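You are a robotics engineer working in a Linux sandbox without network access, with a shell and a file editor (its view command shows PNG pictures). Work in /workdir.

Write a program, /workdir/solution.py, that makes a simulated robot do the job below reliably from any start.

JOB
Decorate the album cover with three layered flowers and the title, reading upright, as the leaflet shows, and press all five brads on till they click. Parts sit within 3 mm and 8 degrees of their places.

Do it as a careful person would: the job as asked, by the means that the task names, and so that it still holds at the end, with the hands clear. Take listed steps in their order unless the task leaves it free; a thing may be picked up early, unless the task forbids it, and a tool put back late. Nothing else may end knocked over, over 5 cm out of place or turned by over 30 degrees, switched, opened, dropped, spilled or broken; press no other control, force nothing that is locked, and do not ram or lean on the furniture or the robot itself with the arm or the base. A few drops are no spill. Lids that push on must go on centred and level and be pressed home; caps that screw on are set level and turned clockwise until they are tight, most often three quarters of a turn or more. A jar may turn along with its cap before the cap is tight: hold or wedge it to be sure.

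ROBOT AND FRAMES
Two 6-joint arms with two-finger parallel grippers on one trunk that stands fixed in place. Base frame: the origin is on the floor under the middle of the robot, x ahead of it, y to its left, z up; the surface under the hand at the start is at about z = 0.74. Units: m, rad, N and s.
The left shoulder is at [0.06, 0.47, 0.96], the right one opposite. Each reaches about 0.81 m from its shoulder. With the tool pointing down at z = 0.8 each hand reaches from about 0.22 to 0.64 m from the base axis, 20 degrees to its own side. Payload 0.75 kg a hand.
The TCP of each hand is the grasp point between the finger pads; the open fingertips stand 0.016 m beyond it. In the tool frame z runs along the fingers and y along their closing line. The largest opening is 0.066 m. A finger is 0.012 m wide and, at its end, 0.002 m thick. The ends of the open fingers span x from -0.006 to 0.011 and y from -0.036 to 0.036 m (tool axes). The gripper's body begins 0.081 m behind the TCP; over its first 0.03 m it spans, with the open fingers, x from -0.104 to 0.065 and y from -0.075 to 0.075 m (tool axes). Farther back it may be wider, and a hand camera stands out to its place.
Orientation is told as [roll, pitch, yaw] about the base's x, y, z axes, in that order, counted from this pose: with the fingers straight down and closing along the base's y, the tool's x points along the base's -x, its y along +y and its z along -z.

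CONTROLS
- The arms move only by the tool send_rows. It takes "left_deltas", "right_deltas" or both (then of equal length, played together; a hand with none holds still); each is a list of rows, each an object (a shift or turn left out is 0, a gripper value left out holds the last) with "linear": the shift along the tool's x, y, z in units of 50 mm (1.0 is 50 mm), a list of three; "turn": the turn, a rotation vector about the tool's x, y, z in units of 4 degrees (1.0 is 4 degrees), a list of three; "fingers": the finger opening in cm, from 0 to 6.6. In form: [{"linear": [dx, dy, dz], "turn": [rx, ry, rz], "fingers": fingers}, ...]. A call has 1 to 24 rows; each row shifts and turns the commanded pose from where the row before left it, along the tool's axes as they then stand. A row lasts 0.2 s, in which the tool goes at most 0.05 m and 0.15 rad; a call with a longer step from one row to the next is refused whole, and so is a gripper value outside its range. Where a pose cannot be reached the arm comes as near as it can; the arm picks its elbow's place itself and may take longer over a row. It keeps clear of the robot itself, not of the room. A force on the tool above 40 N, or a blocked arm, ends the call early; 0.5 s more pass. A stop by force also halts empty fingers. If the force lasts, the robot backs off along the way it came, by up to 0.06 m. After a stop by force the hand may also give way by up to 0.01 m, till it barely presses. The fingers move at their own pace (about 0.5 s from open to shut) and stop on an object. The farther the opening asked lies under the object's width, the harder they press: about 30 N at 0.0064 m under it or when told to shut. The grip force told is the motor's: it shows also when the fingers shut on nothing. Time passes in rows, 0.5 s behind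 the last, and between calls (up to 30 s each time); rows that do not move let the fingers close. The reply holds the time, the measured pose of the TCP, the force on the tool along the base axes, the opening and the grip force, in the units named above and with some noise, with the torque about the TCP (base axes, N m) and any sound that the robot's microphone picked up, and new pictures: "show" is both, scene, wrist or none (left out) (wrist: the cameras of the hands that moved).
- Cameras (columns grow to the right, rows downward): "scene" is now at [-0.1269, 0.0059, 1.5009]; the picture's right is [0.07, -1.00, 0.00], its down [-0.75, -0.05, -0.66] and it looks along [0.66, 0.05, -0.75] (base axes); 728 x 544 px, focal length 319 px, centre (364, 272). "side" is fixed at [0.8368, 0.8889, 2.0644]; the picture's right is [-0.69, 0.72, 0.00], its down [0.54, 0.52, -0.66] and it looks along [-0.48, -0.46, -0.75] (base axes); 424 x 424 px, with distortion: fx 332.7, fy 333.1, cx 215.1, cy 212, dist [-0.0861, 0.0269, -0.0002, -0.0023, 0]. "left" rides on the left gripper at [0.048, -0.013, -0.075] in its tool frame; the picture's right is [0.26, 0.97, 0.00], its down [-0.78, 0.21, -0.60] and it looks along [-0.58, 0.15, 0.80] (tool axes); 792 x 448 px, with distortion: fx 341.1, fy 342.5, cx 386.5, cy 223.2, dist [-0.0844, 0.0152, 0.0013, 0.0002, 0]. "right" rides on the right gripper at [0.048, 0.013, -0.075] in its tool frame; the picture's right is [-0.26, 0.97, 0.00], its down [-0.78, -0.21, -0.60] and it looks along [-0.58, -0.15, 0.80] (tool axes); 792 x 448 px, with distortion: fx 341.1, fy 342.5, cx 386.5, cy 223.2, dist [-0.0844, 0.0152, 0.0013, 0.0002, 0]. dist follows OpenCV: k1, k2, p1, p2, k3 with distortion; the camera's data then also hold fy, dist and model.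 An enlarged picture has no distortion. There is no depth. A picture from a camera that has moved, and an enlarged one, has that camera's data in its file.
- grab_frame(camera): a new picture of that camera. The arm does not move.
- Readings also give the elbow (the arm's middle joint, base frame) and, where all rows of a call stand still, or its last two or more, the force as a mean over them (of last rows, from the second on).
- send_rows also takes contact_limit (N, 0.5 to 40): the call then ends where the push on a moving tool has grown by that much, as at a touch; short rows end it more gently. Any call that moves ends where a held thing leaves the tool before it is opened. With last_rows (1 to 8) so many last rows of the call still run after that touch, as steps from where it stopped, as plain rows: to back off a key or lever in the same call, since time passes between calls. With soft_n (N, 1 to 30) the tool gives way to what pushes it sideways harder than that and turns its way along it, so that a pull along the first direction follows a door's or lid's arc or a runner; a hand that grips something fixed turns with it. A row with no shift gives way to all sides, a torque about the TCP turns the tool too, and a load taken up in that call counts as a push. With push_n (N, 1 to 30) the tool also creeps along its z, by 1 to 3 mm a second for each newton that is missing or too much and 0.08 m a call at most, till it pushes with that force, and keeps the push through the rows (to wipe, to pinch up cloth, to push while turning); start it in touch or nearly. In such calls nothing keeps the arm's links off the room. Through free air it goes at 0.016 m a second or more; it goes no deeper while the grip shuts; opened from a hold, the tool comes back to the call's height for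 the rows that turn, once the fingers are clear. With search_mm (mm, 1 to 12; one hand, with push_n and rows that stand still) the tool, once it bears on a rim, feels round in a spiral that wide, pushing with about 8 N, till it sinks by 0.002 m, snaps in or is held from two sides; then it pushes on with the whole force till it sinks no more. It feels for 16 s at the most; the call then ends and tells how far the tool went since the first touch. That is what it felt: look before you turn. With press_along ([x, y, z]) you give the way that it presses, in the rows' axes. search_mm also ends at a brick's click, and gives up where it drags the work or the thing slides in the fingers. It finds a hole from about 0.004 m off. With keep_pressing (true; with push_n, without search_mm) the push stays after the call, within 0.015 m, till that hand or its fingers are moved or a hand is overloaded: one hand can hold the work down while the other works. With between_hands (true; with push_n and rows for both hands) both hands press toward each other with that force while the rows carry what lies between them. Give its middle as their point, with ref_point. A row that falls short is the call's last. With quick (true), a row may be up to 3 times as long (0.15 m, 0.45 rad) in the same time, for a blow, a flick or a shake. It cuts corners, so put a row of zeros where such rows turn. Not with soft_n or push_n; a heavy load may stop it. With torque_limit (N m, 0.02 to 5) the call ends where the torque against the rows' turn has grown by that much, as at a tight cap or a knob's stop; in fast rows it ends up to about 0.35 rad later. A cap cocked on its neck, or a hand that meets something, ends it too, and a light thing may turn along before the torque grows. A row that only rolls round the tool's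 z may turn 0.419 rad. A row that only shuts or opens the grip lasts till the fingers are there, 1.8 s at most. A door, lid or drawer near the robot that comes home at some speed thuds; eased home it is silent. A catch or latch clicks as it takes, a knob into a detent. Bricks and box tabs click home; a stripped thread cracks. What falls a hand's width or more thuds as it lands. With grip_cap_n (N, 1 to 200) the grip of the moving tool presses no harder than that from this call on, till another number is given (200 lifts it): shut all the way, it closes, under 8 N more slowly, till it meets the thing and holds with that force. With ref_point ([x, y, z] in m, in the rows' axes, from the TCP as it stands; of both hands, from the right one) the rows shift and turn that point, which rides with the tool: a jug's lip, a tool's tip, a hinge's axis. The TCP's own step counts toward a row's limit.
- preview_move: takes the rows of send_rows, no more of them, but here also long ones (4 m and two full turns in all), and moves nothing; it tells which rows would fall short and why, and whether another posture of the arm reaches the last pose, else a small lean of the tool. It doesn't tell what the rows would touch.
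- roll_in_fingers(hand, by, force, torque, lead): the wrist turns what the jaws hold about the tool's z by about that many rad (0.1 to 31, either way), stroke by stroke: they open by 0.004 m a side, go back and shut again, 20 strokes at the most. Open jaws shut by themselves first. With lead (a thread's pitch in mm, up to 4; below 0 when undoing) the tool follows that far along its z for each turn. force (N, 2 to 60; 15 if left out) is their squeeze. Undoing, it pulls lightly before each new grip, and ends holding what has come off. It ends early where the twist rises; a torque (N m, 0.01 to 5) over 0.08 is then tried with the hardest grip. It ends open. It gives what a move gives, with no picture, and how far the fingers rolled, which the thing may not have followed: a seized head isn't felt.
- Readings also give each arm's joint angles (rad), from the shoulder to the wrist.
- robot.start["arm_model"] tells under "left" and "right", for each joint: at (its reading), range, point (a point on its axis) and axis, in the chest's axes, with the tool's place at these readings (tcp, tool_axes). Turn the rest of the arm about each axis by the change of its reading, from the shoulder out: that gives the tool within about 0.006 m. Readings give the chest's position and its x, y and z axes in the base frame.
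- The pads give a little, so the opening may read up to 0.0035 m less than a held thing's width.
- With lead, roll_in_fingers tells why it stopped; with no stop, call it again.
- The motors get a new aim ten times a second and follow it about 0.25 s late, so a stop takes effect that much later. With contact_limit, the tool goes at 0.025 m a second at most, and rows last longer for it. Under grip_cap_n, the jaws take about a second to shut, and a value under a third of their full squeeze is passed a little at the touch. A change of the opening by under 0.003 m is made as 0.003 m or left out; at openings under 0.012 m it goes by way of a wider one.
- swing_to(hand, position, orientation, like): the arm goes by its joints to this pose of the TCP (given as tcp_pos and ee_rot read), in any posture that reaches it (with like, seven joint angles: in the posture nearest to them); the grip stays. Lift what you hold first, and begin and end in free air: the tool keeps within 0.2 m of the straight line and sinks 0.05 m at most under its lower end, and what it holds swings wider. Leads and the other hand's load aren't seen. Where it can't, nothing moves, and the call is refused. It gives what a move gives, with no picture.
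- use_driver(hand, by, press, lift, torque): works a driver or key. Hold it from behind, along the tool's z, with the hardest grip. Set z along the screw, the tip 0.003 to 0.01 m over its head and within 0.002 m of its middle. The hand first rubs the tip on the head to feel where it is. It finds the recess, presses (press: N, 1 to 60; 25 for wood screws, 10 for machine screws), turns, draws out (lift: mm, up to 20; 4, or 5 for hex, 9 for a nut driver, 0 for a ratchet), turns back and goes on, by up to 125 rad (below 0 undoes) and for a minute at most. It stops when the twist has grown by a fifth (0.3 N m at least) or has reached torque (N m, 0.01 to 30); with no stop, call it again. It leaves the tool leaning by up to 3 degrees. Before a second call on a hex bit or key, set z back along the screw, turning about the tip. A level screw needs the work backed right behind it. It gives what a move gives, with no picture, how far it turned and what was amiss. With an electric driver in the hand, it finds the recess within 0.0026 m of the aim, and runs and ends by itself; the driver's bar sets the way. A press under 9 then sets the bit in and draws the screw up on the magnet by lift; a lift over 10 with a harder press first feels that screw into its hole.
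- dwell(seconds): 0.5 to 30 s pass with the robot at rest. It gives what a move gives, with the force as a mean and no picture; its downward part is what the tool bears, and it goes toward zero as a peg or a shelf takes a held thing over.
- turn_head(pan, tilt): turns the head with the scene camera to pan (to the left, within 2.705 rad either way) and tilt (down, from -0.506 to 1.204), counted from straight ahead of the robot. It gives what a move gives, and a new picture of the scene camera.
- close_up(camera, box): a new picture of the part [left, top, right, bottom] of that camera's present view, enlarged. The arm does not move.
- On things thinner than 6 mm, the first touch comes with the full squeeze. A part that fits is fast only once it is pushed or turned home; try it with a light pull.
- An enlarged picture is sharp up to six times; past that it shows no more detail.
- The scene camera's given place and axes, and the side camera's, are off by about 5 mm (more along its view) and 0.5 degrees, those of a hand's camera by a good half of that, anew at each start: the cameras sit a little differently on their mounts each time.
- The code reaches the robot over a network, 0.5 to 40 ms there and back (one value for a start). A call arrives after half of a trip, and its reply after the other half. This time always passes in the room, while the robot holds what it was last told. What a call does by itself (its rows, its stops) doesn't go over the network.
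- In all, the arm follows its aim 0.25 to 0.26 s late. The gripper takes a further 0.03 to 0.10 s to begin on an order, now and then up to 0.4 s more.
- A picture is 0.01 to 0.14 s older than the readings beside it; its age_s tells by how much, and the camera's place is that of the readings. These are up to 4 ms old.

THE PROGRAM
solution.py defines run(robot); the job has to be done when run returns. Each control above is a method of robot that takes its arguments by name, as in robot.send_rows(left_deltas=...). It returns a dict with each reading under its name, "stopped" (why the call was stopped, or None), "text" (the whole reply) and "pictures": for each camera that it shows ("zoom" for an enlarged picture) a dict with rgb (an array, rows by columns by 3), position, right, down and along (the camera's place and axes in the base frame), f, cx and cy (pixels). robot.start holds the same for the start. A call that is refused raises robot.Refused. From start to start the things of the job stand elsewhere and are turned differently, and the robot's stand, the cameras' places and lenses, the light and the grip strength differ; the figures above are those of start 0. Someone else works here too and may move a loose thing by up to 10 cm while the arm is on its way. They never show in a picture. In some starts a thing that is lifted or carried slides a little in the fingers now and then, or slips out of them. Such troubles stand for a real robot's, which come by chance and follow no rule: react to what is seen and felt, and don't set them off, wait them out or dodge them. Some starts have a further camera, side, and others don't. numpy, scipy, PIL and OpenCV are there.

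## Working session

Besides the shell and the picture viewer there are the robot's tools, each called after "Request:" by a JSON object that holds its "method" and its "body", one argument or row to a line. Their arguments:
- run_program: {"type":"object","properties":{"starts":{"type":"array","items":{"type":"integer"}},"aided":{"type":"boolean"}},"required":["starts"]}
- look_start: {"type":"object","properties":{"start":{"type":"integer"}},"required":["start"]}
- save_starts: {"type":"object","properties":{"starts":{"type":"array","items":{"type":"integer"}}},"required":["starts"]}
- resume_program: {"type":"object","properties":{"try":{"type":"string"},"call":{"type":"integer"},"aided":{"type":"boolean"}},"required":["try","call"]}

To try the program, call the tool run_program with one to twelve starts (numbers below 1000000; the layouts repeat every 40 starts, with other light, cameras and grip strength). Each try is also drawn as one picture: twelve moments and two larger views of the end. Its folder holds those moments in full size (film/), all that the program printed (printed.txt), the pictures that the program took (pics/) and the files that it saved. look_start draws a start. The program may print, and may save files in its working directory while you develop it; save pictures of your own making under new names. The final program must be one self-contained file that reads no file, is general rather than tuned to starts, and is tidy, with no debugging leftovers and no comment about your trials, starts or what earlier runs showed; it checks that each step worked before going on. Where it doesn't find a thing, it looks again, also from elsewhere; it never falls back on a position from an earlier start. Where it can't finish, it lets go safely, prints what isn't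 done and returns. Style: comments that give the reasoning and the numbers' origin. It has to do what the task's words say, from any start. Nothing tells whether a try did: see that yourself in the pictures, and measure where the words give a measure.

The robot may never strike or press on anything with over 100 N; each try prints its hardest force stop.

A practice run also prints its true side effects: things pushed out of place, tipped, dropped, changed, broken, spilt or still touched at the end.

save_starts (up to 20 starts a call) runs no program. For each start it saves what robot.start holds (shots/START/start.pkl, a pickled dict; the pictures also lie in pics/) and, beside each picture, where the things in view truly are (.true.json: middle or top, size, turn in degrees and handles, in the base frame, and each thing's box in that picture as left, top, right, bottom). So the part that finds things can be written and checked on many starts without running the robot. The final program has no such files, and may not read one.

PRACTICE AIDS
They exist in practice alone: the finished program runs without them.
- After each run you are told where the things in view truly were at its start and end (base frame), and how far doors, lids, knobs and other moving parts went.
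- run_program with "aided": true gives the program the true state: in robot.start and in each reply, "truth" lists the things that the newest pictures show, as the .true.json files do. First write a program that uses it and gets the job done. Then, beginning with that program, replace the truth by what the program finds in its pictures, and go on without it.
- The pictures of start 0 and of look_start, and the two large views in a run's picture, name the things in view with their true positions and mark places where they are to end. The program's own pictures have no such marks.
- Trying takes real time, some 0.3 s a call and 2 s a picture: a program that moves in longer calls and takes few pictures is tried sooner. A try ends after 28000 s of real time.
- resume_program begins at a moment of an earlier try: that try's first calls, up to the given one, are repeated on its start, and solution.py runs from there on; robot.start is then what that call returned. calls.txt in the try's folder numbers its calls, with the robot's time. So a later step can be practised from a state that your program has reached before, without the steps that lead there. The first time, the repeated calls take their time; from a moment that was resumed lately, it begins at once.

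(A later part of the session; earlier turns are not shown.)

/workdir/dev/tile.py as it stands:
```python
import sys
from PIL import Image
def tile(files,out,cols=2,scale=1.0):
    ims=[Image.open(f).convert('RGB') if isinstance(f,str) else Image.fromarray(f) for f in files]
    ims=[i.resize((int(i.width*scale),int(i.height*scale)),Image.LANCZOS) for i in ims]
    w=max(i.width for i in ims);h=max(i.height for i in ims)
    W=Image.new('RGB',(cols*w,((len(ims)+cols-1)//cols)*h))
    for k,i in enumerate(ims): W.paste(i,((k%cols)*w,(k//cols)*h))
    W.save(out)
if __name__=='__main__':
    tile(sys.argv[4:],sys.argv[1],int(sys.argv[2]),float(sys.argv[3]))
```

```bash
cd /workdir; cat src/e_plan.py; cat src/a_geometry.py
```

```text
# ---------------------------------------------------------------------------------------------
# Choosing the hand and the grip
# ---------------------------------------------------------------------------------------------

HOVER = 48.0                            # the toe's height on the way: 20 over a finished flower
# The ways to hold the hand, each with its tilts. Stretched, it takes a part behind the middle, for
# more reach. Reversed, it has the camera below and the fingers' straighter edge toward the robot,
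# so that it gets down close behind an edge.
PLAIN, STRETCHED, REVERSED = range(3)
TILTS, HOLDS = np.array([(tilt, PLAIN) for tilt in (*range(0, 40, 3), *range(40, 53, 2), -48)]
                        + [(tilt, STRETCHED) for tilt in range(44, 53, 2)]
                        + [(tilt, REVERSED) for tilt in range(-39, -11, 3)]).T
# A brad taken at the first of these tilts and set down at the second has made a quarter turn.
OVERTURNING = list(TILTS).index(40), list(TILTS).index(-48)

PRESSING_GAP = 5.0                      # fingertips so far apart keep a brad's head level
DECK_EDGE, DECK_TOP = 180.0, 835.0      # the plate that bears the arms, in the base frame

Block = namedtuple("Block", "pose half_x half_y rounding top")
Move = namedtuple("Move", "cost arm take put station")         # without a station, nothing is gripped


def fixtures(board):
    """What stands in the hand's way at all times, as upright blocks."""
    blocks = [Block(shift(0, 0, 0), 2000, 2000, 0, -BOARD_THICKNESS),
              Block(shift(0, 0, 0), *BOARD_HALF, 0, 0),
              Block(shift(*COVER_MIDDLE, 0), COVER_HALF, COVER_HALF, 0, COVER_TOP),
              Block(inv(board), DECK_EDGE, 700, 0, DECK_TOP - board[Z, 3])]
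    blocks += [Block(shift(*TITLE_REST, 0) @ shift(0, y, 0), 22, 3, 0, TITLE_REST_TOP) for y in (-28, 28)]
    for stand in STANDS:
        blocks += [Block(shift(*stand, 0), 0, 0, 6, STAND_TOP), Block(shift(*stand, 0), 0, 0, 2, PIN_TOP)]
    for quarter in range(4):            # each corner of the cover lies in a bracket
        corner = shift(*COVER_MIDDLE, 0) @ turn(Z, quarter * np.pi / 2) @ shift(COVER_HALF, COVER_HALF, 0)
        blocks += [Block(corner @ shift(4, -11, 0), 4, 19, 0, 8),
                   Block(corner @ shift(-11, 4, 0), 19, 4, 0, 8)]
    return blocks


def clearance(points, blocks):
    """How far the points along the last but one axis stay from all blocks; below 0 inside."""
    least = np.full(points.shape[:-2], 99.0)
    coordinates = np.ascontiguousarray(np.moveaxis(points, -1, 0))
    for block in blocks:
        x, y = (abs(np.tensordot(axis[:3], coordinates, 1) + axis[3]) - half
                for axis, half in zip(inv(block.pose), (block.half_x, block.half_y)))
        level = np.where((x > 0) & (y > 0), np.sqrt(x * x + y * y), np.maximum(x, y)) - block.rounding
        least = np.minimum(least, np.maximum(level, coordinates[Z] - block.top).min(-1))
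    return least


def hand_points(opening):
    """Points on the fingers, and on the gripper's rail, camera and bracket, in the toe's frame."""
    fingers = Fingers(opening)
    sections = [fingers.section(side, back) for side in (-1, 1) for back in (0, 4, 8, 12, 17, 23, 30, 38)]
    walls = [np.linspace(a, b, 4)[:3]
             for corners in sections for a, b in zip(corners, np.roll(corners, 1, 0))]
    body = [*itertools.product((-25, 25), (-75, 75), (-97, -127)),
            *itertools.product((-102, 67), range(-24, 25, 12), (-97, -112, -127))]
    return np.vstack(walls), np.array(body, float)


def shortfall(value, least, ample):
    """A cost that grows from 0 at `ample` to 1 at `least`, and forbids what is less."""
    return np.where(value < least, np.inf, np.maximum((ample - value) / (ample - least), 0) ** 2)


def strain(q):
    """The cost of a posture: near a joint's end, a straight elbow or a straight wrist, the hand
    cannot be steered finely."""
    room = np.minimum(q - Arm.LOWEST, Arm.HIGHEST - q)
    return (8 * shortfall(room[..., 1], 0, 0.3) + 12 * shortfall(room[..., 1], 0, 0.04)
            + 4 * shortfall(room[..., 2], 0.05, 0.5)
            + 4 * shortfall(np.minimum(q[..., 4], room[..., 4]), 0.2, 0.6)
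            + 4 * shortfall(room[..., 5], 0.06, 0.25) + 0.3 * q[..., 3] ** 2)


def crowding(toes, opening, pose, blocks):
    """The cost of the hand's nearness to other things, for these ways to get at a part."""
    fingers, body = (points @ np.swapaxes(toes[:, :3, :3], 1, 2) + toes[:, None, :3, 3]
                     for points in hand_points(opening))
    gaps = [(clearance(pose[None, :3, 3], [block]), block) for block in blocks]
    lowest = toes[:, Z, 3].min(initial=np.inf)
    by_fingers = clearance(fingers, [block for gap, block in gaps if gap < 75 and block.top > lowest - 0.5])
    by_body = clearance(body, [block for gap, block in gaps if gap < 180])
    # The leaflet stands behind the board and behind any stray brad, leaning back by 1 in 3.
    leaflet = max(BOARD_HALF[X] + 25, pose[X, 3] + 40) + (body[..., Z] + BOARD_THICKNESS) / 3
    return (20 * shortfall(by_fingers, -3, 6) + 24 * shortfall(by_fingers, -3, 1)
            + 6 * shortfall(by_body, 2, 15) + 6 * shortfall((leaflet - body[..., X]).min(-1), -5, 15))


def reluctance(toes, mishaps):
    """The cost of holding the hand just as it was held when a step failed at that spot."""
    cost = np.zeros(toes.shape[:-2])
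    for pose in mishaps:
        same_spot = norm((toes - pose)[..., :2, 3], axis=-1) < 20
        cost += 4 * same_spot * np.exp(-((toes - pose)[..., :3, :3] ** 2).sum((-1, -2)) / 0.2)   # 18 degrees
    return cost


def efforts(toes, opening, pose, arms, blocks):
    """For each arm, the cost of coming down to these toe poses, which run through all TILTS."""
    hovering = shift(0, 0, HOVER - pose[Z, 3]) @ toes
    costs = np.array([np.maximum(strain(arm.joints_for(toes)), strain(arm.joints_for(hovering)))
                      + reluctance(toes, arm.mishaps) for arm in arms])
    reached = np.isfinite(costs).any(0)
    costs[:, reached] += crowding(toes[reached], opening, pose, blocks)
    return costs + ((abs(TILTS) - 28) / 20) ** 2 + np.choose(HOLDS, (0, 1.5, 2))


class Station:
    """A pose in which a part may rest, with the cost of each grip and tilt of the hand there."""

    def __init__(self, shape, pose, arms, blocks, final=False, raised=False):
        self.pose, self.final = pose, final
        self.overturned = overturned(pose)
        self.round = shape.period == 0 and self.overturned != 1
        x, y, z = pose[:3, 3]
        square = pose if shape.period else shift(x, y, z) @ turn(Z, yaw_of(pose))
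        headings = np.arange(0, 360, 90) if self.overturned == 1 else shape.grips
        # Only where it is raised, as on a stand or on the rests, can the fingers reach below a part.
        near_support = norm((x, y) - np.r_[STANDS, [TITLE_REST]], axis=1).min() < 15
        raised |= near_support and z - ground(pose) > TITLE_REST_TOP
        shallow = min(shape.grip_depth, half_height(shape, pose) - 1.2)
        depth = np.where(raised & (HOLDS == PLAIN), shape.grip_depth, shallow)
        leans = attitude(0, TILTS)      # the part's middle is to lie 3 mm inside the fingers' low edge
        leans[:, X, 3], leans[:, Z, 3] = (depth * leans[:, Z, X] - 3) / leans[:, X, X], -depth
        leans[HOLDS == STRETCHED, X, 3] = -shape.radius / 3.8       # farther back it squirts out
        backward = HOLDS == REVERSED                                # led by the tips' other corners
        leans[backward] = shift(-1.5, 0, -1.3) @ attitude(0, TILTS[backward]) @ shift(-10, 0, 0)
        self.toes = square @ turn(Z, np.radians(headings[:, None])) @ leans
        self.joints = {arm: arm.joints_for(self.toes) for arm in arms}
        costs = efforts(self.toes, shape.width + 7, pose, arms, blocks)
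        if isinstance(shape, Rosette):
            # Of three grips the middle one has it flat against the pads; the others may turn into that.
            flat = np.arange(len(headings)) // 3 * 3 + 1
            costs = np.maximum(costs, costs[:, flat] if final else 0)
            costs += 1.5 * (headings != headings[flat])[:, None]
        self.costs = dict(zip(arms, costs))
        self.least_cost = costs.min()


def best_move(start, end, arms, from_here=False):
    """The cheapest way to carry a part between two stations in one grip; its cost may be infinite."""
    moves = []
    for arm in arms:
        take = start.costs[arm] + from_here * 0.3 * np.sqrt(norm(start.joints[arm] - arm.q, axis=-1))
        if start.overturned == end.overturned:
            tilts = (np.flatnonzero((TILTS >= 0) | (HOLDS == REVERSED) & (not end.final)),) * 2
            allowed = start.round | np.eye(len(start.toes), len(end.toes), dtype=bool)
        else:                           # the end that points away from the hand goes down
            tilts = [OVERTURNING[0]], [OVERTURNING[1]]
            allowed = np.outer(*[station.round | (np.arange(len(station.toes)) == 0)
                                 for station in (start, end)])
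            allowed &= start.overturned == end.overturned + 1 and not end.final
        roll = abs(start.joints[arm][:, None, tilts[0], 5] - end.joints[arm][None, :, tilts[1], 5])
        cost = 3 + take[:, None, tilts[0]] + end.costs[arm][None, :, tilts[1]] + 0.2 * roll
        cost[~allowed] = np.inf
        if end.final and apart(start.pose, end.pose) < 3:
            cost[roll > 2] = np.inf     # down at a post the hand cannot spin to its range's other end
        i, j, k = np.unravel_index(cost.argmin(), cost.shape)
        moves.append(Move(cost[i, j, k], arm, start.toes[i, tilts[0][k]], end.toes[j, tilts[1][k]], end))
    return min(moves, key=lambda move: move.cost)


def free_spots(shape, arms, blocks, margin=25):
    """Free, flat spots to set a part down: one that suits each hand, and one that suits them all."""
    spots = lattice((0, 0, 0), BOARD_HALF - 45, 10).reshape(-1, 3)
    spots[:, Z] = [ground(shift(*spot)) for spot in spots]
    room = np.minimum(clearance(spots[:, None], [block for block in blocks if block.top > COVER_TOP]),
                      abs(abs(spots[:, :2] - COVER_MIDDLE).max(1) - COVER_HALF) + 15)
    spots = spots[room >= min(shape.radius + margin, room.max())]
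    awkward = np.array([abs(norm(arm.outward(spots[:, :2]), axis=1) - 450) for arm in arms])
    return spots[np.unique([*awkward.argmin(1), awkward.max(0).argmin()])]


def relay_stations(part, arms, blocks):
    """The ways in which the part may rest on its way."""
    stations = []
    spots = np.vstack([free_spots(part.shape, arms, blocks, margin) for margin in (25, 12)])
    for spot in np.unique(spots, axis=0):
        poses = [shift(*spot) @ shift(0, 0, part.shape.height / 2) @ turn(Z, yaw)
                 for yaw in (np.arange(12) * np.pi / 6 if part.shape.period else [0])]
        if overturned(part.pose):
            poses.append(poses[0] @ turn(Y, np.pi))
            poses += [shift(*spot) @ shift(0, 0, part.shape.radius) @ turn(Z, yaw) @ turn(Y, -np.pi / 2)
                      for yaw in np.arange(12) * np.pi / 6]
        stations += [Station(part.shape, pose, arms, blocks) for pose in poses]
    return stations


def last_station(part, arms, blocks):
    """The part in its place or, where no hand gets so low with ease, just threaded on its post.
    Where that isn't enough, a rosette may go on turned by whole petals, which looks the same."""
    petals = part.shape.petals if isinstance(part.shape, Rosette) and not part.on_post() else 1
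    place = part.goal(part.pose) if part.on_post() else part.place
    options = []
    for turns, raised in itertools.product(range(petals), (False, True)):
        level = max(place[Z, 3], raised * (part.tip - 2.5))
        pose = at_height(place, level) @ turn(Z, turns * part.shape.period)
        station = Station(part.shape, pose, arms, blocks, True, raised)
        options.append((station.least_cost + 8 * raised + 6 * (turns > 0), station))
        if options[0][0] < 6:
            break
    return min(options, key=lambda option: option[0])[1]


def best_touch(part, arms, blocks):
    """The easiest way to rest the fingertips on top of a part."""
    top = part.pose[:3, 3] + (0, 0, part.shape.height / 2)
    toes = shift(*top) @ attitude(np.arange(0, 360, 5)[:, None], TILTS)
    costs = efforts(toes, PRESSING_GAP, part.pose, arms, blocks) + np.where(TILTS < 0, np.inf, 0)
    costs += [0.3 * np.sqrt(norm(arm.joints_for(toes) - arm.q, axis=-1)) for arm in arms]
    best = np.unravel_index(costs.argmin(), costs.shape)
    return Move(costs[best], arms[best[0]], toes[best[1:]], toes[best[1:]], None)


def next_move(part, arms, blocks):
    """The first move of the cheapest way to the part's place. Mostly it is the only one; a part
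    that is hard to get at is relayed, and a brad that lies overturned is stood up."""
    start, end = Station(part.shape, part.pose, arms, blocks), last_station(part, arms, blocks)
    best, remaining = best_move(start, end, arms, True), {}
    if best.cost > start.least_cost + end.least_cost + 8 and not part.on_post():
        remaining = {station: best_move(station, end, arms).cost
                     for station in relay_stations(part, arms, blocks)}
    while remaining and min(remaining.values()) + 3 < best.cost:          # Dijkstra, from the goal back
        station = min(remaining, key=remaining.get)
        cost = remaining.pop(station)
        move = best_move(start, station, arms, True)
        best = min(best, move._replace(cost=move.cost + cost), key=lambda move: move.cost)
        for other in remaining:
            remaining[other] = min(remaining[other], best_move(other, station, arms).cost + cost)
    return best
"""Decorate the album cover: three layered flowers, the title plate and five brads.

The arms are soft and their readings are off by millimetres and degrees, while a hole has to
meet a post within little more than a millimetre. So nothing is done by dead reckoning:

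* The head camera maps the board: its printed grid, the ferns on the cover, posts and parts.
* Each hand picture is matched to that map, which tells where the hand truly is. The readings
  are corrected from these sightings and then bridge the last few centimetres.
* Each part is measured where it lies, again in the fingers, and once more in its place.

Lengths are in mm and angles in rad, headings and tilts in degrees. Poses are 4 x 4 matrices,
mostly in the board's frame: origin in the middle of its top, x away from the robot, z up.
"""
import itertools
from collections import namedtuple

import cv2
import numpy as np
from numpy.linalg import inv, norm
from scipy.ndimage import gaussian_filter1d
from scipy.optimize import linear_sum_assignment
from scipy.spatial.transform import Rotation


class Trouble(Exception):
    """A step did not work out; the caller looks again and tries anew."""


# ---------------------------------------------------------------------------------------------
# Geometry
# ---------------------------------------------------------------------------------------------

X, Y, Z = range(3)


def frame(rotation, position):
    pose = np.eye(4)
    pose[:3, :3], pose[:3, 3] = rotation, position
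    return pose


def shift(x, y, z):
    return frame(np.eye(3), (x, y, z))


def turn(axis, angle):
    """The turn about a coordinate axis; an array of angles gives an array of poses."""
    pose = np.tile(np.eye(4), np.shape(angle) + (1, 1))
    a, b = (axis + 1) % 3, (axis + 2) % 3
    pose[..., a, a] = pose[..., b, b] = np.cos(angle)
    pose[..., b, a], pose[..., a, b] = np.sin(angle), -np.sin(angle)
    return pose


def apply(pose, points):
    return np.asarray(points, float) @ pose[:3, :3].T + pose[:3, 3]


def twist(pose):
    """Shift and rotation vector of a pose."""
    return np.r_[pose[:3, 3], Rotation.from_matrix(pose[:3, :3]).as_rotvec()]


def from_twist(values):
    return frame(Rotation.from_rotvec(values[3:]).as_matrix(), values[:3])


def nudged(pose, values):
    """The pose shifted, and turned about its own origin, along the outer axes."""
    return frame(from_twist(values)[:3, :3] @ pose[:3, :3], pose[:3, 3] + values[:3])


def between(start, end, count):
    """So many even steps along the straight way, the last one being `end`."""
    step = twist(inv(start) @ end) / count
    return [start @ from_twist(step * k) for k in range(1, count + 1)]


def at_height(pose, z):
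    return shift(0, 0, z - pose[Z, 3]) @ pose


def apart(one, other):
    """The level distance between two poses."""
    return norm(one[:2, 3] - other[:2, 3])


def yaw_of(pose):
    return np.arctan2(-pose[X, Y], pose[Y, Y])


def wrapped(angle, period=2 * np.pi):
    return (angle + period / 2) % period - period / 2


def ring(radius, z, count=48):
    angle = np.arange(count) * 2 * np.pi / count
    return np.c_[radius * np.cos(angle), radius * np.sin(angle), np.full(count, float(z))]


def attitude(heading, tilt):
    """The tool leaning by `tilt`, fingers toward `heading`, with the hand camera on top.

    At a tilt of 30 degrees that camera looks straight down on what the fingers hold.
    """
    return turn(Z, np.radians(heading)) @ turn(Y, -np.radians(tilt)) @ turn(X, np.pi)


def camera_below(toe):
    """Whether the tool leans the other way; the camera then sees little of the work."""
    return toe[Z, X] < -0.1
```

```bash
cd /workdir; cat src/b_arm.py; cat src/c_view.py
```

```text
# ---------------------------------------------------------------------------------------------
# Arms
# ---------------------------------------------------------------------------------------------

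class Chain:
    """Kinematics of one arm in the base frame; the dimensions are those of its arm_model."""

    UPPER, FORE, HAND = 305.85, 300.0, 199.74
    RAISED = 1.3748                     # slope of the upper arm when the shoulder reads zero

    def __init__(self, hand):
        self.sign = -1 if hand == "left" else 1     # the left arm counts its rolls backward
        self.shoulder = np.array([60.2, -470.0 * self.sign, 959.9])

    def links(self, q):
        """The TCP's pose, and a point and the direction of each joint's axis."""
        joints = ((Z, q[0], 0), (Y, q[1] - self.RAISED, self.UPPER),
                  (Y, q[2] + self.RAISED - np.pi / 2, self.FORE),
                  (X, q[3], 0), (Y, q[4], 0), (X, q[5], self.HAND))
        pose, points, axes = shift(*self.shoulder), [], []
        for axis, angle, length in joints:
            sign = 1 if axis == Y else self.sign
            points.append(pose[:3, 3])
            axes.append(sign * pose[:3, axis])
            pose = pose @ turn(axis, sign * angle) @ shift(length, 0, 0)
        return pose @ turn(Y, np.pi / 2), np.array(points), np.array(axes)

    def pose(self, q):
        return self.links(q)[0]

    def jacobian(self, q):
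        """Shift and turn of the TCP, along the tool's axes, per rad of each joint."""
        pose, points, axes = self.links(q)
        return np.c_[np.cross(axes, pose[:3, 3] - points) @ pose[:3, :3], axes @ pose[:3, :3]].T

    def joints(self, pose):
        """Joint angles for one or many TCP poses, elbow up; out of reach the arm is straight."""
        wrist = pose[..., :3, 3] - self.HAND * pose[..., :3, Z] - self.shoulder
        waist = np.arctan2(wrist[..., Y], wrist[..., X])
        excess = (wrist ** 2).sum(-1) - self.UPPER ** 2 - self.FORE ** 2
        bend = np.arccos(np.clip(excess / (2 * self.UPPER * self.FORE), -1, 1))
        slope = (np.arctan2(wrist[..., Z], norm(wrist[..., :2], axis=-1))
                 + np.arctan2(self.FORE * np.sin(bend), self.UPPER + self.FORE * np.cos(bend)))
        rest = turn(Y, slope - bend) @ turn(Z, -waist) @ pose @ turn(Y, -np.pi / 2)
        return np.stack([self.sign * waist, self.RAISED - slope, bend + np.pi / 2 - self.RAISED,
                         self.sign * np.arctan2(rest[..., Y, X], -rest[..., Z, X]),
                         np.arccos(np.clip(rest[..., X, X], -1, 1)),
                         self.sign * np.arctan2(rest[..., X, Y], rest[..., X, Z])], -1)


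class Calibration:
    """Where the tool truly is at given joint readings, learnt from the hand's pictures.

    A Gaussian process: each joint has an offset that drifts with the posture, and the board and
    the camera's mount are a little off. It is exact at the latest sighting.
    """

    JOINTS = np.array([0.015, 0.01, 0.01, 0.045, 0.04, 0.045])  # the tool is off by 2 to 6 degrees
    BOARD = np.diag([8.0, 8.0, 3.0]) ** 2               # the head camera's error at the board
    MOUNT = np.diag([3.0] * 3 + [0.008] * 3) ** 2
    NOISE = np.diag([0.5] * 3 + [0.004] * 3) ** 2

    def __init__(self, chain):
        self.chain = chain
        self.sightings = []
        self.postures = self.pulls = np.zeros((0, 6))
        self.base = self.flange = np.eye(4)

    def kinship(self, q):
        """How much a joint's offset in these postures has in common with that in each sighted one."""
        return 1 + 0.1 * np.exp(-((q[..., None, :5] - self.postures[:, :5]) ** 2).sum(-1))

    def add(self, q, tool):
        """At these readings the TCP was seen in this pose."""
        reading = self.chain.pose(q)
        by_joints, by_board = self.chain.jacobian(q) * self.JOINTS, np.eye(6, 3) @ reading[:3, :3].T
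        self.sightings = self.sightings[-49:] + [(q, by_joints, by_board, twist(inv(reading) @ tool))]
        self.postures, jacobians, axes, errors = (np.vstack(column) for column in zip(*self.sightings))
        count = len(self.sightings)
        table = (np.kron(self.kinship(self.postures), np.ones((6, 6))) * (jacobians @ jacobians.T)
                 + axes @ self.BOARD @ axes.T + np.tile(self.MOUNT, (count, count))
                 + np.kron(np.eye(count), self.NOISE))
        weights = np.linalg.solve(table, errors.ravel())
        self.pulls = (jacobians * weights[:, None]).reshape(count, 6, 6).sum(1) * self.JOINTS
        self.base = shift(*self.BOARD @ axes.T @ weights)
        self.flange = self.flange @ inv(self.pose(q)) @ tool

    def true(self, q):
        return q + self.kinship(q) @ self.pulls

    def pose(self, q):
        return self.base @ self.chain.pose(self.true(q)) @ self.flange

    def joints(self, tool):
        true = self.chain.joints(inv(self.base) @ tool @ inv(self.flange))
        q = true
        for _ in range(3):
            q = true - self.kinship(q) @ self.pulls
        q[..., 5] = wrapped(q[..., 5])
        return q


class Arm:
    """One arm, steered by its "toe": the point midway between the fingertips' lower corners."""

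    WIDEST = 66.0
    PARKED = np.array([0.1, -0.35, 2.3, 0, 1.0, -2.6])      # beside the head camera's view of the board
    # The joints' ranges; the elbow's ends just short of straight, where it would flip over.
    LOWEST = np.array([-3.05, -1.81, 0.25, -3.05, -1.83, -3.05])
    HIGHEST = np.array([3.05, 1.22, 3.1, 3.05, 2.19, 3.05])
    # Weight and friction hold each joint this far (mrad) short of its aim after it has moved down
    # its scale, and after it has moved up; measured with the elbow nearly straight, and folded.
    ELBOWS = (0.7, 2.3)
    LAGS = np.array([[[-3, -56, -15, -3, -5, -4], [3, -7, 0, 4, 3, 4]],
                     [[-3, -37, -11, -3, -5, -4], [3, -1, 6, 4, 4, 4]]])
    STIFFNESS = np.array([130, 230, 230, 80, 140, 10]) * 1000.0         # N mm per rad

    def __init__(self, robot, hand):
        self.robot, self.hand = robot, hand
        self.chain = Chain(hand)
        self.calibration = Calibration(self.chain)
        self.board = np.eye(4)                      # the board's pose, once it has been found
        self.toe = shift(-2, 0, 16)                 # from the TCP; measured in the first pictures
        self.grey = None                            # the board's colour in this hand's camera
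        self.load = None                            # the held part's pose, in the toe's frame
        self.clicks = 0                             # how many have been heard during its moves
        self.mishaps = []                           # its poses when something went wrong with this part
        self.take(robot.start)
        self.aim = self.reading                     # the commanded pose of the TCP
        self.rows = 0                               # how many have been added to it since it was set
        camera = inv(self.reading) @ told_pose(robot.start["pictures"][hand])
        self.mount = frame(camera[:3, :3], (48, 13 * self.chain.sign, -75))

    def take(self, reply):
        """Keep the readings of a reply."""
        self.reply = reply
        angles = Rotation.from_euler("xyz", reply[self.hand + "_ee_rot"])
        self.reading = frame(angles.as_matrix() @ np.diag([-1, 1, -1]),
                             1000 * np.array(reply[self.hand + "_tcp_pos"]))
        self.q = self.chain.joints(self.reading)
        self.width = 1000 * reply[self.hand + "_width"]
        self.clicks += any(sound in str(reply.get("heard")) for sound in ("click", "snap"))

    def call(self, control, **arguments):
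        """Gives why the call was stopped or refused, or None."""
        try:
            self.take(control(**arguments))
        except self.robot.Refused as refusal:
            return refusal
        if self.reply["stopped"]:
            self.aim, self.rows = self.reading, np.inf
        return self.reply["stopped"]

    def swing(self, aim):
        """Let the robot find its own way to a pose of the TCP (base frame). Unlike rows, which
        count from the commanded pose, this sets that pose anew."""
        angles = Rotation.from_matrix(aim[:3, :3] @ np.diag([-1, 1, -1])).as_euler("xyz")
        posture = np.insert(self.chain.joints(aim), 2, 0)       # of its seven angles, the third is idle
        failure = self.call(self.robot.swing_to, hand=self.hand, position=(aim[:3, 3] / 1000).tolist(),
                            orientation=angles.tolist(), like=posture.tolist())
        if not failure:
            self.aim, self.rows = aim, 0
        return failure

    @property
    def tool(self):
        return inv(self.board) @ self.calibration.pose(self.q)

    @property
    def pose(self):
        return self.tool @ self.toe

    @property
    def carried(self):
        return self.pose @ self.load

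    def sighted(self, camera):
        """Learn from a picture that has shown the hand camera's true pose."""
        self.calibration.add(self.q, self.board @ camera @ inv(self.mount))

    def joints_for(self, pose):
        """The joint readings at which the toe truly has this pose."""
        return self.calibration.joints(self.board @ pose @ inv(self.toe))

    def send(self, aims, fingers=None, **options):
        """Lead the commanded TCP through these poses (base frame), within the limits of a row."""
        rows = []
        for aim in aims:
            way = twist(inv(self.aim) @ aim)
            for pose in between(self.aim, aim, 1 + int(max(norm(way[:3]) / 49, norm(way[3:]) / 0.148))):
                step = twist(inv(self.aim) @ pose).round(9)
                rows.append({"linear": (step[:3] / 50).tolist(),
                             "turn": (np.degrees(step[3:]) / 4).tolist()})
                self.aim = pose
        if fingers is not None:
            rows[0]["fingers"] = float(np.clip(fingers, 0, self.WIDEST)) / 10
        self.rows += len(rows)
        for first in range(0, len(rows), 24):
            options[self.hand + "_deltas"] = rows[first:first + 24]
            failure = self.call(self.robot.send_rows, **options)
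            if failure:
                self.swing(*self.aims([self.q]))        # a stop leaves the commanded pose unknown
                raise Trouble(f"the {self.hand} arm did not get through ({failure})")

    def aims(self, path, trim=0):
        """The poses to command for these joint angles: ahead of each joint by as much as it lags."""
        aims, way = [], np.zeros(6)
        for before, q, more in zip([self.q] + path, path, np.broadcast_to(trim, (len(path), 6))):
            way = np.clip(way + (q - before) / 0.001, -1, 1)
            down, up = np.apply_along_axis(lambda lags: np.interp(q[2], self.ELBOWS, lags), 0, self.LAGS)
            lead = (up + down + way * (up - down)) / 2000 + more
            aims.append(self.chain.pose(np.clip(q + lead, self.LOWEST, self.HIGHEST)))
        return aims

    def follow(self, path, trim=0, **options):
        self.send(self.aims(path, trim), **options)

    def outward(self, spot):
        """The level way from the shoulder to a spot."""
        return spot - apply(inv(self.board), self.chain.shoulder)[:2]

    def facing(self, spot):
        """The heading at which the hand gets to this spot most easily."""
        outward = self.outward(spot)
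        return np.degrees(np.arctan2(outward[Y], outward[X])) + 25 * self.chain.sign

    def reaches(self, pose):
        q = self.joints_for(pose)
        return (self.LOWEST < q).all() and (q < self.HIGHEST).all()

    def line(self, goal, step=20.0, **options):
        """Move the toe along a straight line."""
        way = twist(inv(self.pose) @ goal)
        count = 1 + int(max(norm(way[:3]) / step, norm(way[3:]) / 0.1))
        path = self.joints_for(np.array(between(self.pose, goal, count)))
        self.follow(list(self.q + wrapped(path - self.q)), **options)

    def travel(self, goal, **options):
        """Go a long way by the joints, which keeps them in range, and never dip on the way."""
        if self.rows > 200:             # the small errors of many rows add up
            self.swing(self.aim)
        start, end = self.q, self.joints_for(goal)
        heights = self.pose[Z, 3], goal[Z, 3]
        # With the camera on top the last joint is near one end of its range; to get to the other
        # end the hand spins once round, which swings the fingers and their load lower.
        arch = 45 if abs(end[5] - start[5]) > 2 else 0
        count = 2 + int(max(norm(goal[:3, 3] - self.pose[:3, 3]) / 42, abs(end - start).max() / 0.14))
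        path = []
        for share in np.arange(1, count) / count:
            q = start + share * (end - start)
            height = (inv(self.board) @ self.calibration.pose(q) @ self.toe)[Z, 3]
            wanted = np.interp(share, (0, 1), heights) + arch * min(1, 5 * share, 5 - 5 * share)
            path.append(self.chain.joints(shift(0, 0, max(0, wanted - height)) @ self.chain.pose(q)))
        self.follow(path + [end], **options)

    def settle(self, goal, across, height, angle=0.03, point=(0, 0, 0), above=0.0, patience=7):
        """Correct until `point` (toe frame) is this close to where the goal puts it.

        With `above`, it stops so much higher, on the arc along which `sink` leads to the goal.
        Every move lands a little off, and the big joints move in jerks. So each correction
        uses the lightest joints that can make it, at the price of a slight lean.
        If it takes more than `patience` of them, the hand is touching something or nearly
        stretched, and less and less has to do.
        """
        tolerance = np.array([across, across, height, angle, angle, angle])
        weights = np.array([3, 3, 1.5, 1, 1, 1])
        shear, trim = np.eye(6), np.zeros(6)
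        if above:
            arc = self.slopes(point)[:, 1]
            shear[:2, Z] = -arc[:2] / arc[Z]
        for tries in range(20):
            now, wanted = self.pose @ shift(*point), goal @ shift(*point)
            miss = shear @ np.r_[wanted[:3, 3] - now[:3, 3], twist(wanted @ inv(now))[3:]]
            miss = (miss + (0, 0, above, 0, 0, 0)) / tolerance
            if max(norm(miss[:2]), abs(miss[Z]), norm(miss[3:])) < max(1, tries / patience):
                return
            slopes = shear @ self.slopes(point) / tolerance[:, None]
            for joints in ([3, 4, 5], [0, 3, 4, 5], [0, 2, 3, 4, 5], list(range(6))):
                step = np.zeros(6)
                step[joints] = np.linalg.pinv(slopes[:, joints] * weights[:, None]) @ (miss * weights)
                if norm(miss - slopes @ step) < 0.8:
                    break
            aimed = self.q + step
            self.follow([aimed], trim)
            trim = np.clip(trim + 0.3 * (aimed - self.q), -0.012, 0.012)
        raise Trouble(f"the {self.hand} hand does not come to rest where it should")

    def sink(self, depth, **options):
        """Lower the hand by the shoulder alone: the other joints stay put and add no errors."""
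        step = np.eye(6)[1] * -depth / self.slopes((0, 0, 0))[Z, 1]
        self.follow([self.q + share * step for share in (0.25, 0.5, 0.75, 1)], **options)

    def press(self, spot, forces):
        """Push straight down on a spot with these forces, one after the other.

        The shoulder does the pushing. The other joints aim ahead by as much as the push would
        bend them, so that their friction holds them, and steer against any drift.
        """
        slopes = self.slopes((0, 0, 0))
        back = np.linalg.solve(slopes[:3, :3], [*(spot - self.pose)[:2, 3], 0])
        trim = np.outer(forces, -slopes[Z] / self.STIFFNESS) + np.r_[(2, 1, 2) * back, 0, 0, 0]
        self.follow([self.q + (0, 0.002, 0, 0, 0, 0)] * len(forces), trim)

    def slopes(self, point):
        """Shift and turn of `point` (toe frame), along the board's axes, per rad of each joint."""
        _, points, axes = self.chain.links(self.calibration.true(self.q))
        base = inv(self.board) @ self.calibration.base
        axes = axes @ base[:3, :3].T
        return np.c_[np.cross(axes, apply(self.pose, point) - apply(base, points)), axes].T

    def park(self):
        """Go to the side, from well above the work."""
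        if abs(self.q - self.PARKED).max() > 0.2:
            if self.pose[Z, 3] < 90:
                self.line(at_height(self.pose, 100))
            if self.swing(self.chain.pose(self.PARKED)):
                raise Trouble(f"the {self.hand} arm finds no way to the side")


# ---------------------------------------------------------------------------------------------
# Pictures and the map of the board
# ---------------------------------------------------------------------------------------------

# The kit, as measured on it. The board lies on the table and the cover in brackets on the board.
TABLE_HEIGHT = 740.0
BOARD_HALF, BOARD_THICKNESS = np.array([165.0, 345.0]), 18.0
COVER_MIDDLE, COVER_HALF, COVER_TOP = np.array([40.0, 0.0]), 102.5, 3.0
SPINE = 14.0                            # the brown strip along the cover's left edge
COVER_GREEN = np.array([0.50, 0.69, 0.42])      # as multiples of the board's grey
GRID_PITCH, GRID_ORIGIN = 25.42, np.array([0.1, -12.7])
# Built into the board: nine pinned stands for the rosettes and a pair of rests for the title.
STANDS, STAND_TOP, PIN_TOP = np.array(list(itertools.product((80, -10, -100), (265, 175, -250)))), 12.0, 16.0
TITLE_REST, TITLE_REST_TOP = np.array([-115, 0]), 10.0


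def told_pose(picture):
    """The camera's pose in the base frame, as the robot believes it to be."""
    axes = np.array([picture["right"], picture["down"], picture["along"]]).T
    return frame(Rotation.from_matrix(axes).as_matrix(), 1000 * np.array(picture["position"]))


def lattice(middle, half, spacing):
    """Points of a level patch round `middle`; rows run along x and columns along y."""
    counts = np.ceil(np.broadcast_to(half, 2) / spacing - 1e-6)
    x, y = np.meshgrid(*[np.arange(-n, n + 1) * spacing for n in counts], indexing="ij")
    return np.stack([x, y, np.zeros_like(x)], -1) + middle


class View:
    """A picture with its lens and its camera's pose."""

    def __init__(self, picture, pose):
        self.rgb = np.asarray(picture["rgb"], np.float32)
        self.size = np.array(self.rgb.shape[1::-1])
        self.pose = pose
        self.focal = np.array([picture["f"], picture.get("fy", picture["f"])])
        self.centre = np.array([picture["cx"], picture["cy"]]) - 0.5
        self.distortion = np.array(picture.get("dist", np.zeros(5)), float)
        self.free = np.ones(self.rgb.shape[:2], np.float32)     # 0 where the fingers are
        self.grey = None                                        # the board's colour in this camera
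        self.ceiling = np.percentile(self.rgb.max(-1), 99.7)    # where its colours wash out

    @property
    def near(self):
        return self.pose[Z, 3] < 300

    def project(self, points):
        local = apply(inv(self.pose), points)
        depth = np.maximum(local[..., Z], 1.0)
        x, y = local[..., X] / depth, local[..., Y] / depth
        k1, k2, p1, p2, k3 = self.distortion
        r = np.minimum(x * x + y * y, 4)
        gain = 1 + r * (k1 + r * (k2 + r * k3))
        return self.centre + self.focal * np.stack(
            [x * gain + 2 * p1 * x * y + p2 * (r + 2 * x * x),
             y * gain + 2 * p2 * x * y + p1 * (r + 2 * y * y)], -1)

    def at(self, pixels, layer=None):
        """The picture, or another layer of its size, at these pixels (two axes of them at most)."""
        grid = np.float32(pixels).reshape(-1, pixels.shape[-2], 2)
        if layer is None:
            values = cv2.remap(self.rgb, grid, None, cv2.INTER_LINEAR, borderMode=cv2.BORDER_REPLICATE)
            return values.reshape(pixels.shape[:-1] + (3,))
        return cv2.remap(layer, grid, None, cv2.INTER_NEAREST).reshape(pixels.shape[:-1])

    def colours(self, points):
        return self.at(self.project(points))

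    def shows(self, points):
        return self.at(self.project(points), self.free) > 0

    def slid(self, pose, z):
        """The pose moved along the line of sight to this height."""
        ray = pose[:3, 3] - self.pose[:3, 3]
        return shift(*ray * (z - pose[Z, 3]) / ray[Z]) @ pose

    def off_centre(self, point):
        """0 in the middle of the picture, 1 at its border."""
        return abs(2 * self.project(point) / self.size - 1).max()


def fit_pose(pose, residuals, scale, spread):
    """One robust Gauss-Newton step; `spread` is how freely each of the six components may move."""
    now = residuals(pose)
    weights = np.repeat(1 / (scale + (now ** 2).sum(1) / scale), now.shape[1])
    slopes = np.array([(residuals(nudged(pose, probe * 1e-4)) - now).ravel() * 1e4
                       for probe in np.diag(spread)]).T * weights[:, None]
    step = np.linalg.solve(slopes.T @ slopes + np.eye(6), -slopes.T @ (now.ravel() * weights))
    return nudged(pose, step * spread)


class BoardMap:
    """Marks by which a camera finds its pose: the grid's crossings and patches of the ferns."""

    SPACING, HALF = 0.4, 7.2            # a mark is 37 x 37 samples, about as fine as the pictures

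    def __init__(self, views):
        """Map the board from enlarged pictures of the head camera, and correct their pose."""
        line = np.exp(-0.5 * (lattice(0, self.HALF, self.SPACING)[..., :2] / 0.5) ** 2)
        cross = np.float32(line.max(-1))
        cross -= cv2.GaussianBlur(cross, (0, 0), 3)
        self.marks = [(point, cross)
                      for point in lattice((*GRID_ORIGIN, 0), BOARD_HALF, GRID_PITCH).reshape(-1, 3)
                      if (abs(point[:2]) < BOARD_HALF - 8).all()
                      and abs(point[:2] - COVER_MIDDLE).max() > COVER_HALF + 10]
        points, misses = self.register(views, 10)
        # The printed lines are not quite evenly spaced: put each where it is seen.
        for point, _ in self.marks:
            for axis in (X, Y):
                same = abs(points[:, axis] - point[axis]) < 2
                point[axis] += np.median(misses[same, axis]) if same.any() else 0
        for point in lattice((*COVER_MIDDLE, COVER_TOP), 94, 9.4).reshape(-1, 3):
            view = min(views, key=lambda view: view.off_centre(point))
            patch = view.colours(lattice(point, self.HALF + 8 * self.SPACING, self.SPACING))
            pattern, inner = self.relief(patch)[8:-8, 8:-8], patch[8:-8, 8:-8] / view.grey
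            detail = np.linalg.eigvalsh(np.cov([slope.ravel() for slope in np.gradient(pattern)]))
            # Only flat, green patches with detail in every direction: no posts, no blank cloth.
            if detail[0] > 1e-4 and (inner[..., 1] > 1.08 * inner[..., 0]).mean() > 0.995:
                self.marks.append((point, pattern))

    @staticmethod
    def relief(patch):
        """Fine light and dark detail, free of shadows and of the picture's brightness."""
        light = np.log(patch @ np.float32([0.4, 0.5, 0.1]) + 8)
        return np.clip(cv2.GaussianBlur(light, (0, 0), 0.7) - cv2.GaussianBlur(light, (0, 0), 3),
                       -0.12, 0.12)

    def matches(self, view, reach):
        """Each mark that is found within `reach`, with the camera's ray to it."""
        shown = view.shows(np.array([point for point, _ in self.marks]))
        for point, pattern in itertools.compress(self.marks, shown):
            if point[Z] == 0 and reach > GRID_PITCH / 2:
                continue                # so far off, one crossing cannot be told from the next
            patch = self.relief(view.colours(lattice(point, self.HALF + reach, self.SPACING)))
            score = cv2.matchTemplate(patch, pattern, cv2.TM_CCOEFF_NORMED)
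            i, j = np.unravel_index(score.argmax(), score.shape)
            if score[i, j] > 0.5 and 0 < min(i, j) and max(i, j) < len(score) - 1:
                before, peak, after = np.array([score[i - 1:i + 2, j], score[i, j - 1:j + 2]]).T
                place = (i, j) + (before - after) / (2 * (before - 2 * peak + after) - 1e-9)
                seen = point + (*(place - len(score) // 2) * self.SPACING, 0)
                yield point, apply(inv(view.pose), seen)

    def register(self, views, reach):
        """Correct the pose that these views share. Gives the matched marks and their misses."""
        def misses(pose):
            rays = local @ pose[:3, :3].T
            return (pose[:3, 3] + rays * (points - pose[:3, 3])[:, Z:] / rays[:, Z:] - points)[:, :2]

        pose = views[0].pose
        for within in (reach, 4, 1.6):
            found = [match for view in views for match in self.matches(view, within)]
            if len(found) < 6:
                raise Trouble("too little of the board is in view")
            points, local = map(np.array, zip(*found))
            for scale in np.geomspace(within, 0.2, 10):
                pose = fit_pose(pose, misses, scale, [20] * 3 + [0.1] * 3)
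            for view in views:
                view.pose = pose
        good = norm(misses(pose), axis=1) < 0.8
        if good.sum() < max(6, 0.6 * len(good)):
            raise Trouble("the picture does not match the board")
        # The white balance comes from the plain ground round the marks, where it is not in shadow.
        greys = []
        for point in points[good]:
            view = min(views, key=lambda view: view.off_centre(point))
            plain = np.percentile(view.colours(point + ring(6, 0, 21)), 30, axis=0)
            greys.append(plain / COVER_GREEN if point[Z] else plain)
        greys.sort(key=sum)
        for view in views:
            view.grey = np.median(greys[len(greys) // 3:], 0)
        return points[good], misses(pose)[good]


def find_board(picture):
    """The board's pose in the base frame, from the green cover on it; None if that isn't seen."""
    view = View(picture, told_pose(picture))
    spacing, top = 2.0, TABLE_HEIGHT + BOARD_THICKNESS
    points = lattice((550, 0, top + COVER_TOP), (400, 600), spacing)
    red, green, blue = np.moveaxis(cv2.GaussianBlur(view.colours(points), (0, 0), 1) + 8, -1, 0)
    mask = np.uint8((green > 1.05 * red) & (green * green > 1.5 * red * blue) & view.shows(points))
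    mask = cv2.morphologyEx(mask, cv2.MORPH_OPEN, np.ones((3, 3), np.uint8))
    for contour in cv2.findContours(mask, cv2.RETR_EXTERNAL, cv2.CHAIN_APPROX_NONE)[0]:
        outline = np.float32(points[contour[:, 0, 1], contour[:, 0, 0], :2])
        middle, sides, angle = cv2.minAreaRect(outline)
        if (abs(np.array(sides) - (2 * COVER_HALF - SPINE / 2)).max() < 22
                and cv2.contourArea(outline) > 0.8 * sides[0] * sides[1]):
            yaw = np.radians(wrapped(angle, 90))
            return shift(*middle, top) @ turn(Z, yaw) @ shift(*(-COVER_MIDDLE + (0, SPINE / 2)), 0)
    return None
```

```bash
cd /workdir/dev; cp -r ../src src_032; cat dr.py x9.py env.py tlf; python dr.py 32 32 | tail -150
```

```text
from env import *
for r in runs(*map(int,sys.argv[1:3])):
    B=true_board(r.start); out=[]
    for d in r['trouble']:
        if 'left the tool' in d['text'] or 'dropped' in d['text']:
            name=[m['name'] for m in r['move'] if m['call']<d['call']][-1]
            nxt=[m for m in r.log if m['tag']=='found' and m['call']>d['call'] and m['name']==name]
            if not nxt: out.append(f"{d['call']} {name} NOTFOUND"); continue
            m=nxt[0]; ts=[t for t in r.truth(m['pic']) or [] if name.split()[0] in t['name'] and 'centre' in t]
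            t=min(ts,key=lambda t:norm((np.array(t['centre'])*1000-B-m['pose'][:3,3])[:2])); p=np.array(t['centre'])*1000-B
            e=norm(p-m['pose'][:3,3]); n=sum(x['name']==name and x['call']>d['call'] for x in r['gripped'])
            out.append(f"{d['call']} {name[0]}{name.split()[1][0] if ' ' in name else ''} z{p[2]:.0f} t{t.get('tilt',0)}"+(f"/{m['lean']:.0f}" if abs(m['lean']-t.get('tilt',0))>4 else '')+(f' e{e:.0f}' if e>2 else '')+(f" +{m['call']-d['call']}" if m['call']-d['call']>8 else '')+(f' g{n}' if n!=1 else ''))
    print(r.dir[14:],*out,sep=' | ')

class Drop: left=None; rng=None; done=set()
_pick=Job.pick
def pick(self,arm,part,grip):
    Drop.left=None
    _pick(self,arm,part,grip)
    if part.name not in Drop.done and (Drop.rng.random()<.6 or 'rosette' not in part.name): Drop.left=int(Drop.rng.integers(5,22 if 'rosette' not in part.name else 28))
    Drop.done.add(part.name)
Job.pick=pick
_call=Arm.call
def call(self,control,**kw):
    key=self.hand+'_deltas'
    if Drop.left is not None and key in kw and self.load is not None:
        rows=kw[key]
        if Drop.left<len(rows):
            rows=[dict(r) for r in rows[:Drop.left+2]]; rows[Drop.left]['fingers']=min(6.6,self.width/10+.6); Drop.left=None
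            _call(self,control,**{key:rows}); _call(self,control,**{key:[{'fingers':0}]})
            return 'dropped, no longer held'
        Drop.left-=len(rows)
    return _call(self,control,**kw)
Arm.call=call
_print=print
def print(*a):
    if 'dropped' not in str(a[0]): _print(*a)
def work(self):
    self.map_board(0,0.9)
    for arm in reversed(self.arms): self.calibrate(arm,-10)
    Drop.rng=np.random.default_rng(int(abs(self.board[0,3])*1000))
    for part in self.parts:
        try: self.install(part)
        except Trouble as e: print('FAILED',e)
Job.work=work
import sys,glob,json,pickle,os,time
sys.path.insert(0,'/workdir/dev')
for _f in sorted(glob.glob('/workdir/src/*.py')): exec(compile(open(_f).read(),_f,'exec'))
def NOTE(*a,**k): NOTES.append((a,k))
NOTES=[]; View.index=None
from tile import tile
from plot import panel
from PIL import Image
np.set_printoptions(suppress=True,linewidth=200,precision=2)
def things(s):
    out=[]
    for f in glob.glob(f'/workdir/shots/{s%40}/pics/*.true.json'):
        for t in json.load(open(f))['things']:
            if 'centre' in t and not any(o['name']==t['name'] and o['centre']==t['centre'] for o in out): out.append(t)
    return out
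def true_board(s): return np.r_[[t for t in things(s) if 'board' in t['name']][0]['centre'][:2],.758]*1000
class Run:
    def __init__(s,n):
        s.dir=sorted(glob.glob(f'/workdir/runs/{int(n):03d}_*'))[0] if '_' not in str(n) else '/workdir/runs/'+n
        s.start=int(s.dir.split('start')[1]); s.log=pickle.load(open(s.dir+'/log.pkl','rb'))
        s.files=[f for f in sorted(glob.glob(s.dir+'/pics/*.png'),key=lambda f:(int(os.path.basename(f).split('_')[0]),f)) if not os.path.basename(f).startswith('000')]
        s.meta=[(p,d) for d in s.log if d['tag']=='call' for p in d['reply']['pictures'].values()]
    def __getitem__(s,tag): return [d for d in s.log if d['tag']==tag]
    def pic(s,i): return dict(s.meta[i][0],rgb=np.array(Image.open(s.files[i]).convert('RGB')))
    def truth(s,i): return s.meta[i][1]['reply'].get('truth')
def runs(a,b=None): return [Run(os.path.basename(d)) for d in sorted(glob.glob('/workdir/runs/*')) if a<=int(os.path.basename(d).split('_')[0])<=(b or a) and os.path.exists(d+'/log.pkl')]
def overlay(v,shape,pose,size=330,label='',extra=()):
    e=np.r_[shape.outline(v,pose),shape.inner]; uv=v.project(apply(pose,e[:,:3])); c=(uv.min(0)+uv.max(0))/2; k=size/((uv.max(0)-uv.min(0)).max()*1.25+16)
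    g=np.stack(np.meshgrid(np.arange(size),np.arange(size)),-1); px=(g-size/2)/k+c
    im=(255*(v.at(px)/255)**.75).astype(np.uint8); im[(v.at(px,v.free)==0)&(g.sum(-1)%9==0)]=(0,0,200)
    p,n,sharp=nearest_edges(v,pose,e,.6)
    for a,b,s in zip(uv,p,sharp):
        cv2.circle(im,tuple(((a-c)*k+size/2).round().astype(int).tolist()),1,(0,255,0) if s else (255,0,255),-1)
    for a in extra: cv2.drawMarker(im,tuple(((v.project(np.array(a,float))-c)*k+size/2).round().astype(int).tolist()),(0,255,255),0,8)
    cv2.putText(im,label,(3,12),0,.42,(255,255,255)); return im
def shape_of(name): return Brad() if 'brad' in name else Title() if 'title' in name else LAYERS[name.split()[0]]
def ht(T): return round(np.degrees(np.arctan2(T[0,1],-T[1,1]))),round(np.degrees(np.arcsin(T[2,0])))
def P(T): return np.r_[T[:3,3],np.degrees(yaw_of(T))].round(1)
def replay(r,upto=10**9):
    st=pickle.load(open(f'/workdir/shots/{r.start%40}/start.pkl','rb')); st=dict(st,**r['start'][0]['reply']); J=Job(type('F',(),{'start':st})); J.board=r['survey'][0]['B']; A={a.hand:a for a in J.arms}
    for a in J.arms: a.board=J.board
    for d in r.log:
        if d['call']>upto: break
        if d['tag']=='call' and 'left_tcp_pos' in d['reply']:
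            for a in J.arms: a.take(d['reply'])
        if d['tag']=='look': A[d['hand']].sighted(d['cam'])
        if d['tag']=='toe': A[d['hand']].toe=d['toe']
    return J
#!/bin/bash
python /workdir/dev/tl.py "$@" | grep -v " look \|brad  q\|TEXT stopped" | sed 's/SURVEY.*/SURVEY/; s/ free z[-0-9.]* q[0-9.]*//; s/ lean 0.00//; s/  */ /g' | cut -c1-200
032_start360 | 124 lw z22 t45 | 175 mo z10 t0 g0 | 261 sw z8 t30 +18 g2 | 335 sy z2 t0 | 384 st z14 t0 +9 g0 | 407 t z5 t0 +10 g0 | 432 b1 z10 t90 g3 | 541 b2 z10 t90 g0
032_start361 | 48 ly z10 t21 g2 | 155 lw z5 t0 +9 g0 | 178 mo z3 t5/0 g3 | 300 mb z7 t8/0 | 350 sw z14 t0 +10 g0 | 410 small teal rosette NOTFOUND | 613 t z11 t23 | 671 b1 z8 t180 g4 | 800 b2 z10 t90 +9 g2 | 873 b3 z5 t0 +15 | 934 b4 z14 t0 e2 +9 g0 | 962 b5 z5 t0
032_start362 | 66 lr z16 t37 | 104 lw z3 t4 +15 | 170 mo z10 t0 g0 | 194 mp z10 t0 g0 | 239 sw z2 t0 +15 g2 | 312 sy z2 t0 +16 | 410 t z12 t0 | 447 b1 z5 t0 | 506 b2 z10 t90 g2 | 597 b3 z5 t0 | 649 b4 z5 t0 +18 | 713 b5 z14 t0 e2 +9 g0
032_start363 | 102 lr z9 t12 +29 | 193 mo z2 t0 | 245 mp z4 t9/0 | 297 mb z10 t0 +10 g0 | 345 sy z14 t0 g0 | 366 st z14 t0 g0 | 382 t z10 t31 +16 g2 | 472 b1 z5 t0 +17 | 530 b2 z5 t0 | 579 b3 z10 t90 g2 | 654 b4 z5 t0 +16 | 718 b5 z14 t0 e2 +9 g0
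032_start365 | 174 mo z10 t0 g0 | 198 mp z2 t0 +14 g2 | 281 mb z10 t0 g0 | 349 sy z12 t57 e6 +20 | 415 st z5 t0 +18 | 470 t z11 t23 +24 | 535 b1 z24 t0 +10 g0 | 568 b2 z8 t0 | 621 b3 z5 t0 +15 | 684 b4 z5 t0 +15 | 750 b5 z5 t0
032_start366 | 80 lr z5 t0 g0 | 102 lw z10 t20 +15 | 169 medium orange rosette NOTFOUND | 221 mb z4 t8 | 262 sw z2 t0 +17 g2 | 428 t z5 t0 g0 | 447 b1 z5 t0 +15 g2 | 519 b2 z10 t0 e5 +19 g2 | 622 b3 z24 t0 g0 | 654 b4 z5 t0 +18 | 721 brad 5 NOTFOUND
032_start369 | 72 lr z22 t45 | 145 mo z14 t31 | 220 mb z10 t0 g0 | 337 t z5 t0 g0 | 362 b1 z24 t0 +9 g0 | 395 b2 z22 t0 +9 g0 | 425 b3 z11 t28/0 e3 | 483 b4 z5 t0 +16 | 541 b5 z7 t90 g3
032_start372 | 50 large yellow rosette NOTFOUND | 132 lr z16 t39 e3 +16 g2 | 223 lw z16 t39 +18 | 292 mo z2 t0 g2 | 442 sw z11 t33 +21 g2 | 525 sy z2 t0 +15 | 577 st z5 t0 +15 | 634 t z5 t0 g0 | 656 b1 z10 t90 g0
032_start374 | 85 lr z5 t0 +18 | 139 lw z10 t21 +18 | 207 medium orange rosette NOTFOUND | 239 mp z2 t0 +13 | 293 mb z6 t15 +16 | 362 sw z14 t0 g0 | 388 sy z14 t0 g0 | 407 st z2 t0 +17 | 469 t z5 t0 g0 | 489 b1 z5 t0 | 546 b2 z24 t0 +9 g0 | 591 b3 z24 t0 +9 g0 | 624 b4 z5 t0 +17 | 687 b5 z8 t180 g3
032_start376 | 49 ly z5 t0 +15 | 110 large red rosette NOTFOUND | 207 lw z5 t0 +10 g0 | 247 mo z10 t180/0 +9 g0 | 346 sw z8 t16/0 e3 +15 g2 | 481 t z5 t0 g0 | 507 b1 z24 t0 g0 | 547 b2 z10 t90 g2 | 624 b3 z8 t0 | 679 b4 z5 t0 +15 | 746 brad 5 NOTFOUND
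032_start379 | 49 ly z5 t0 | 95 lr z5 t0 +17 | 152 lw z16 t37 e2 +20 | 216 mo z10 t0 g0 | 288 mb z10 t0 g0 | 310 sw z7 t11/0 +16 | 363 sy z2 t0 | 406 st z5 t0 +18 | 464 t z5 t0 g0 | 483 b1 z8 t180 +18 g3 | 592 b2 z8 t180/90 e2 g3 | 681 b3 z24 t0 +10 g0 | 718 b4 z14 t0 e2 +9 g0 | 746 b5 z5 t0
032_start390 | 94 lr z-6 t27 +32 | 184 lw z3 t4 +19 | 260 mo z10 t0 +9 g0 | 288 mp z2 t0 +12 | 293 mp z2 t0 | 384 sw z13 t38 e2 | 423 sy z5 t0/5 e6 | 477 st z14 t0 g0 | 501 t z5 t0 g0 | 518 b1 z5 t180 +15 g2 | 607 b2 z5 t0 +17 | 670 b3 z8 t180 g3 | 765 b4 z5 t180 g3 | 859 b5 z7 t24/0 e2 g2
```

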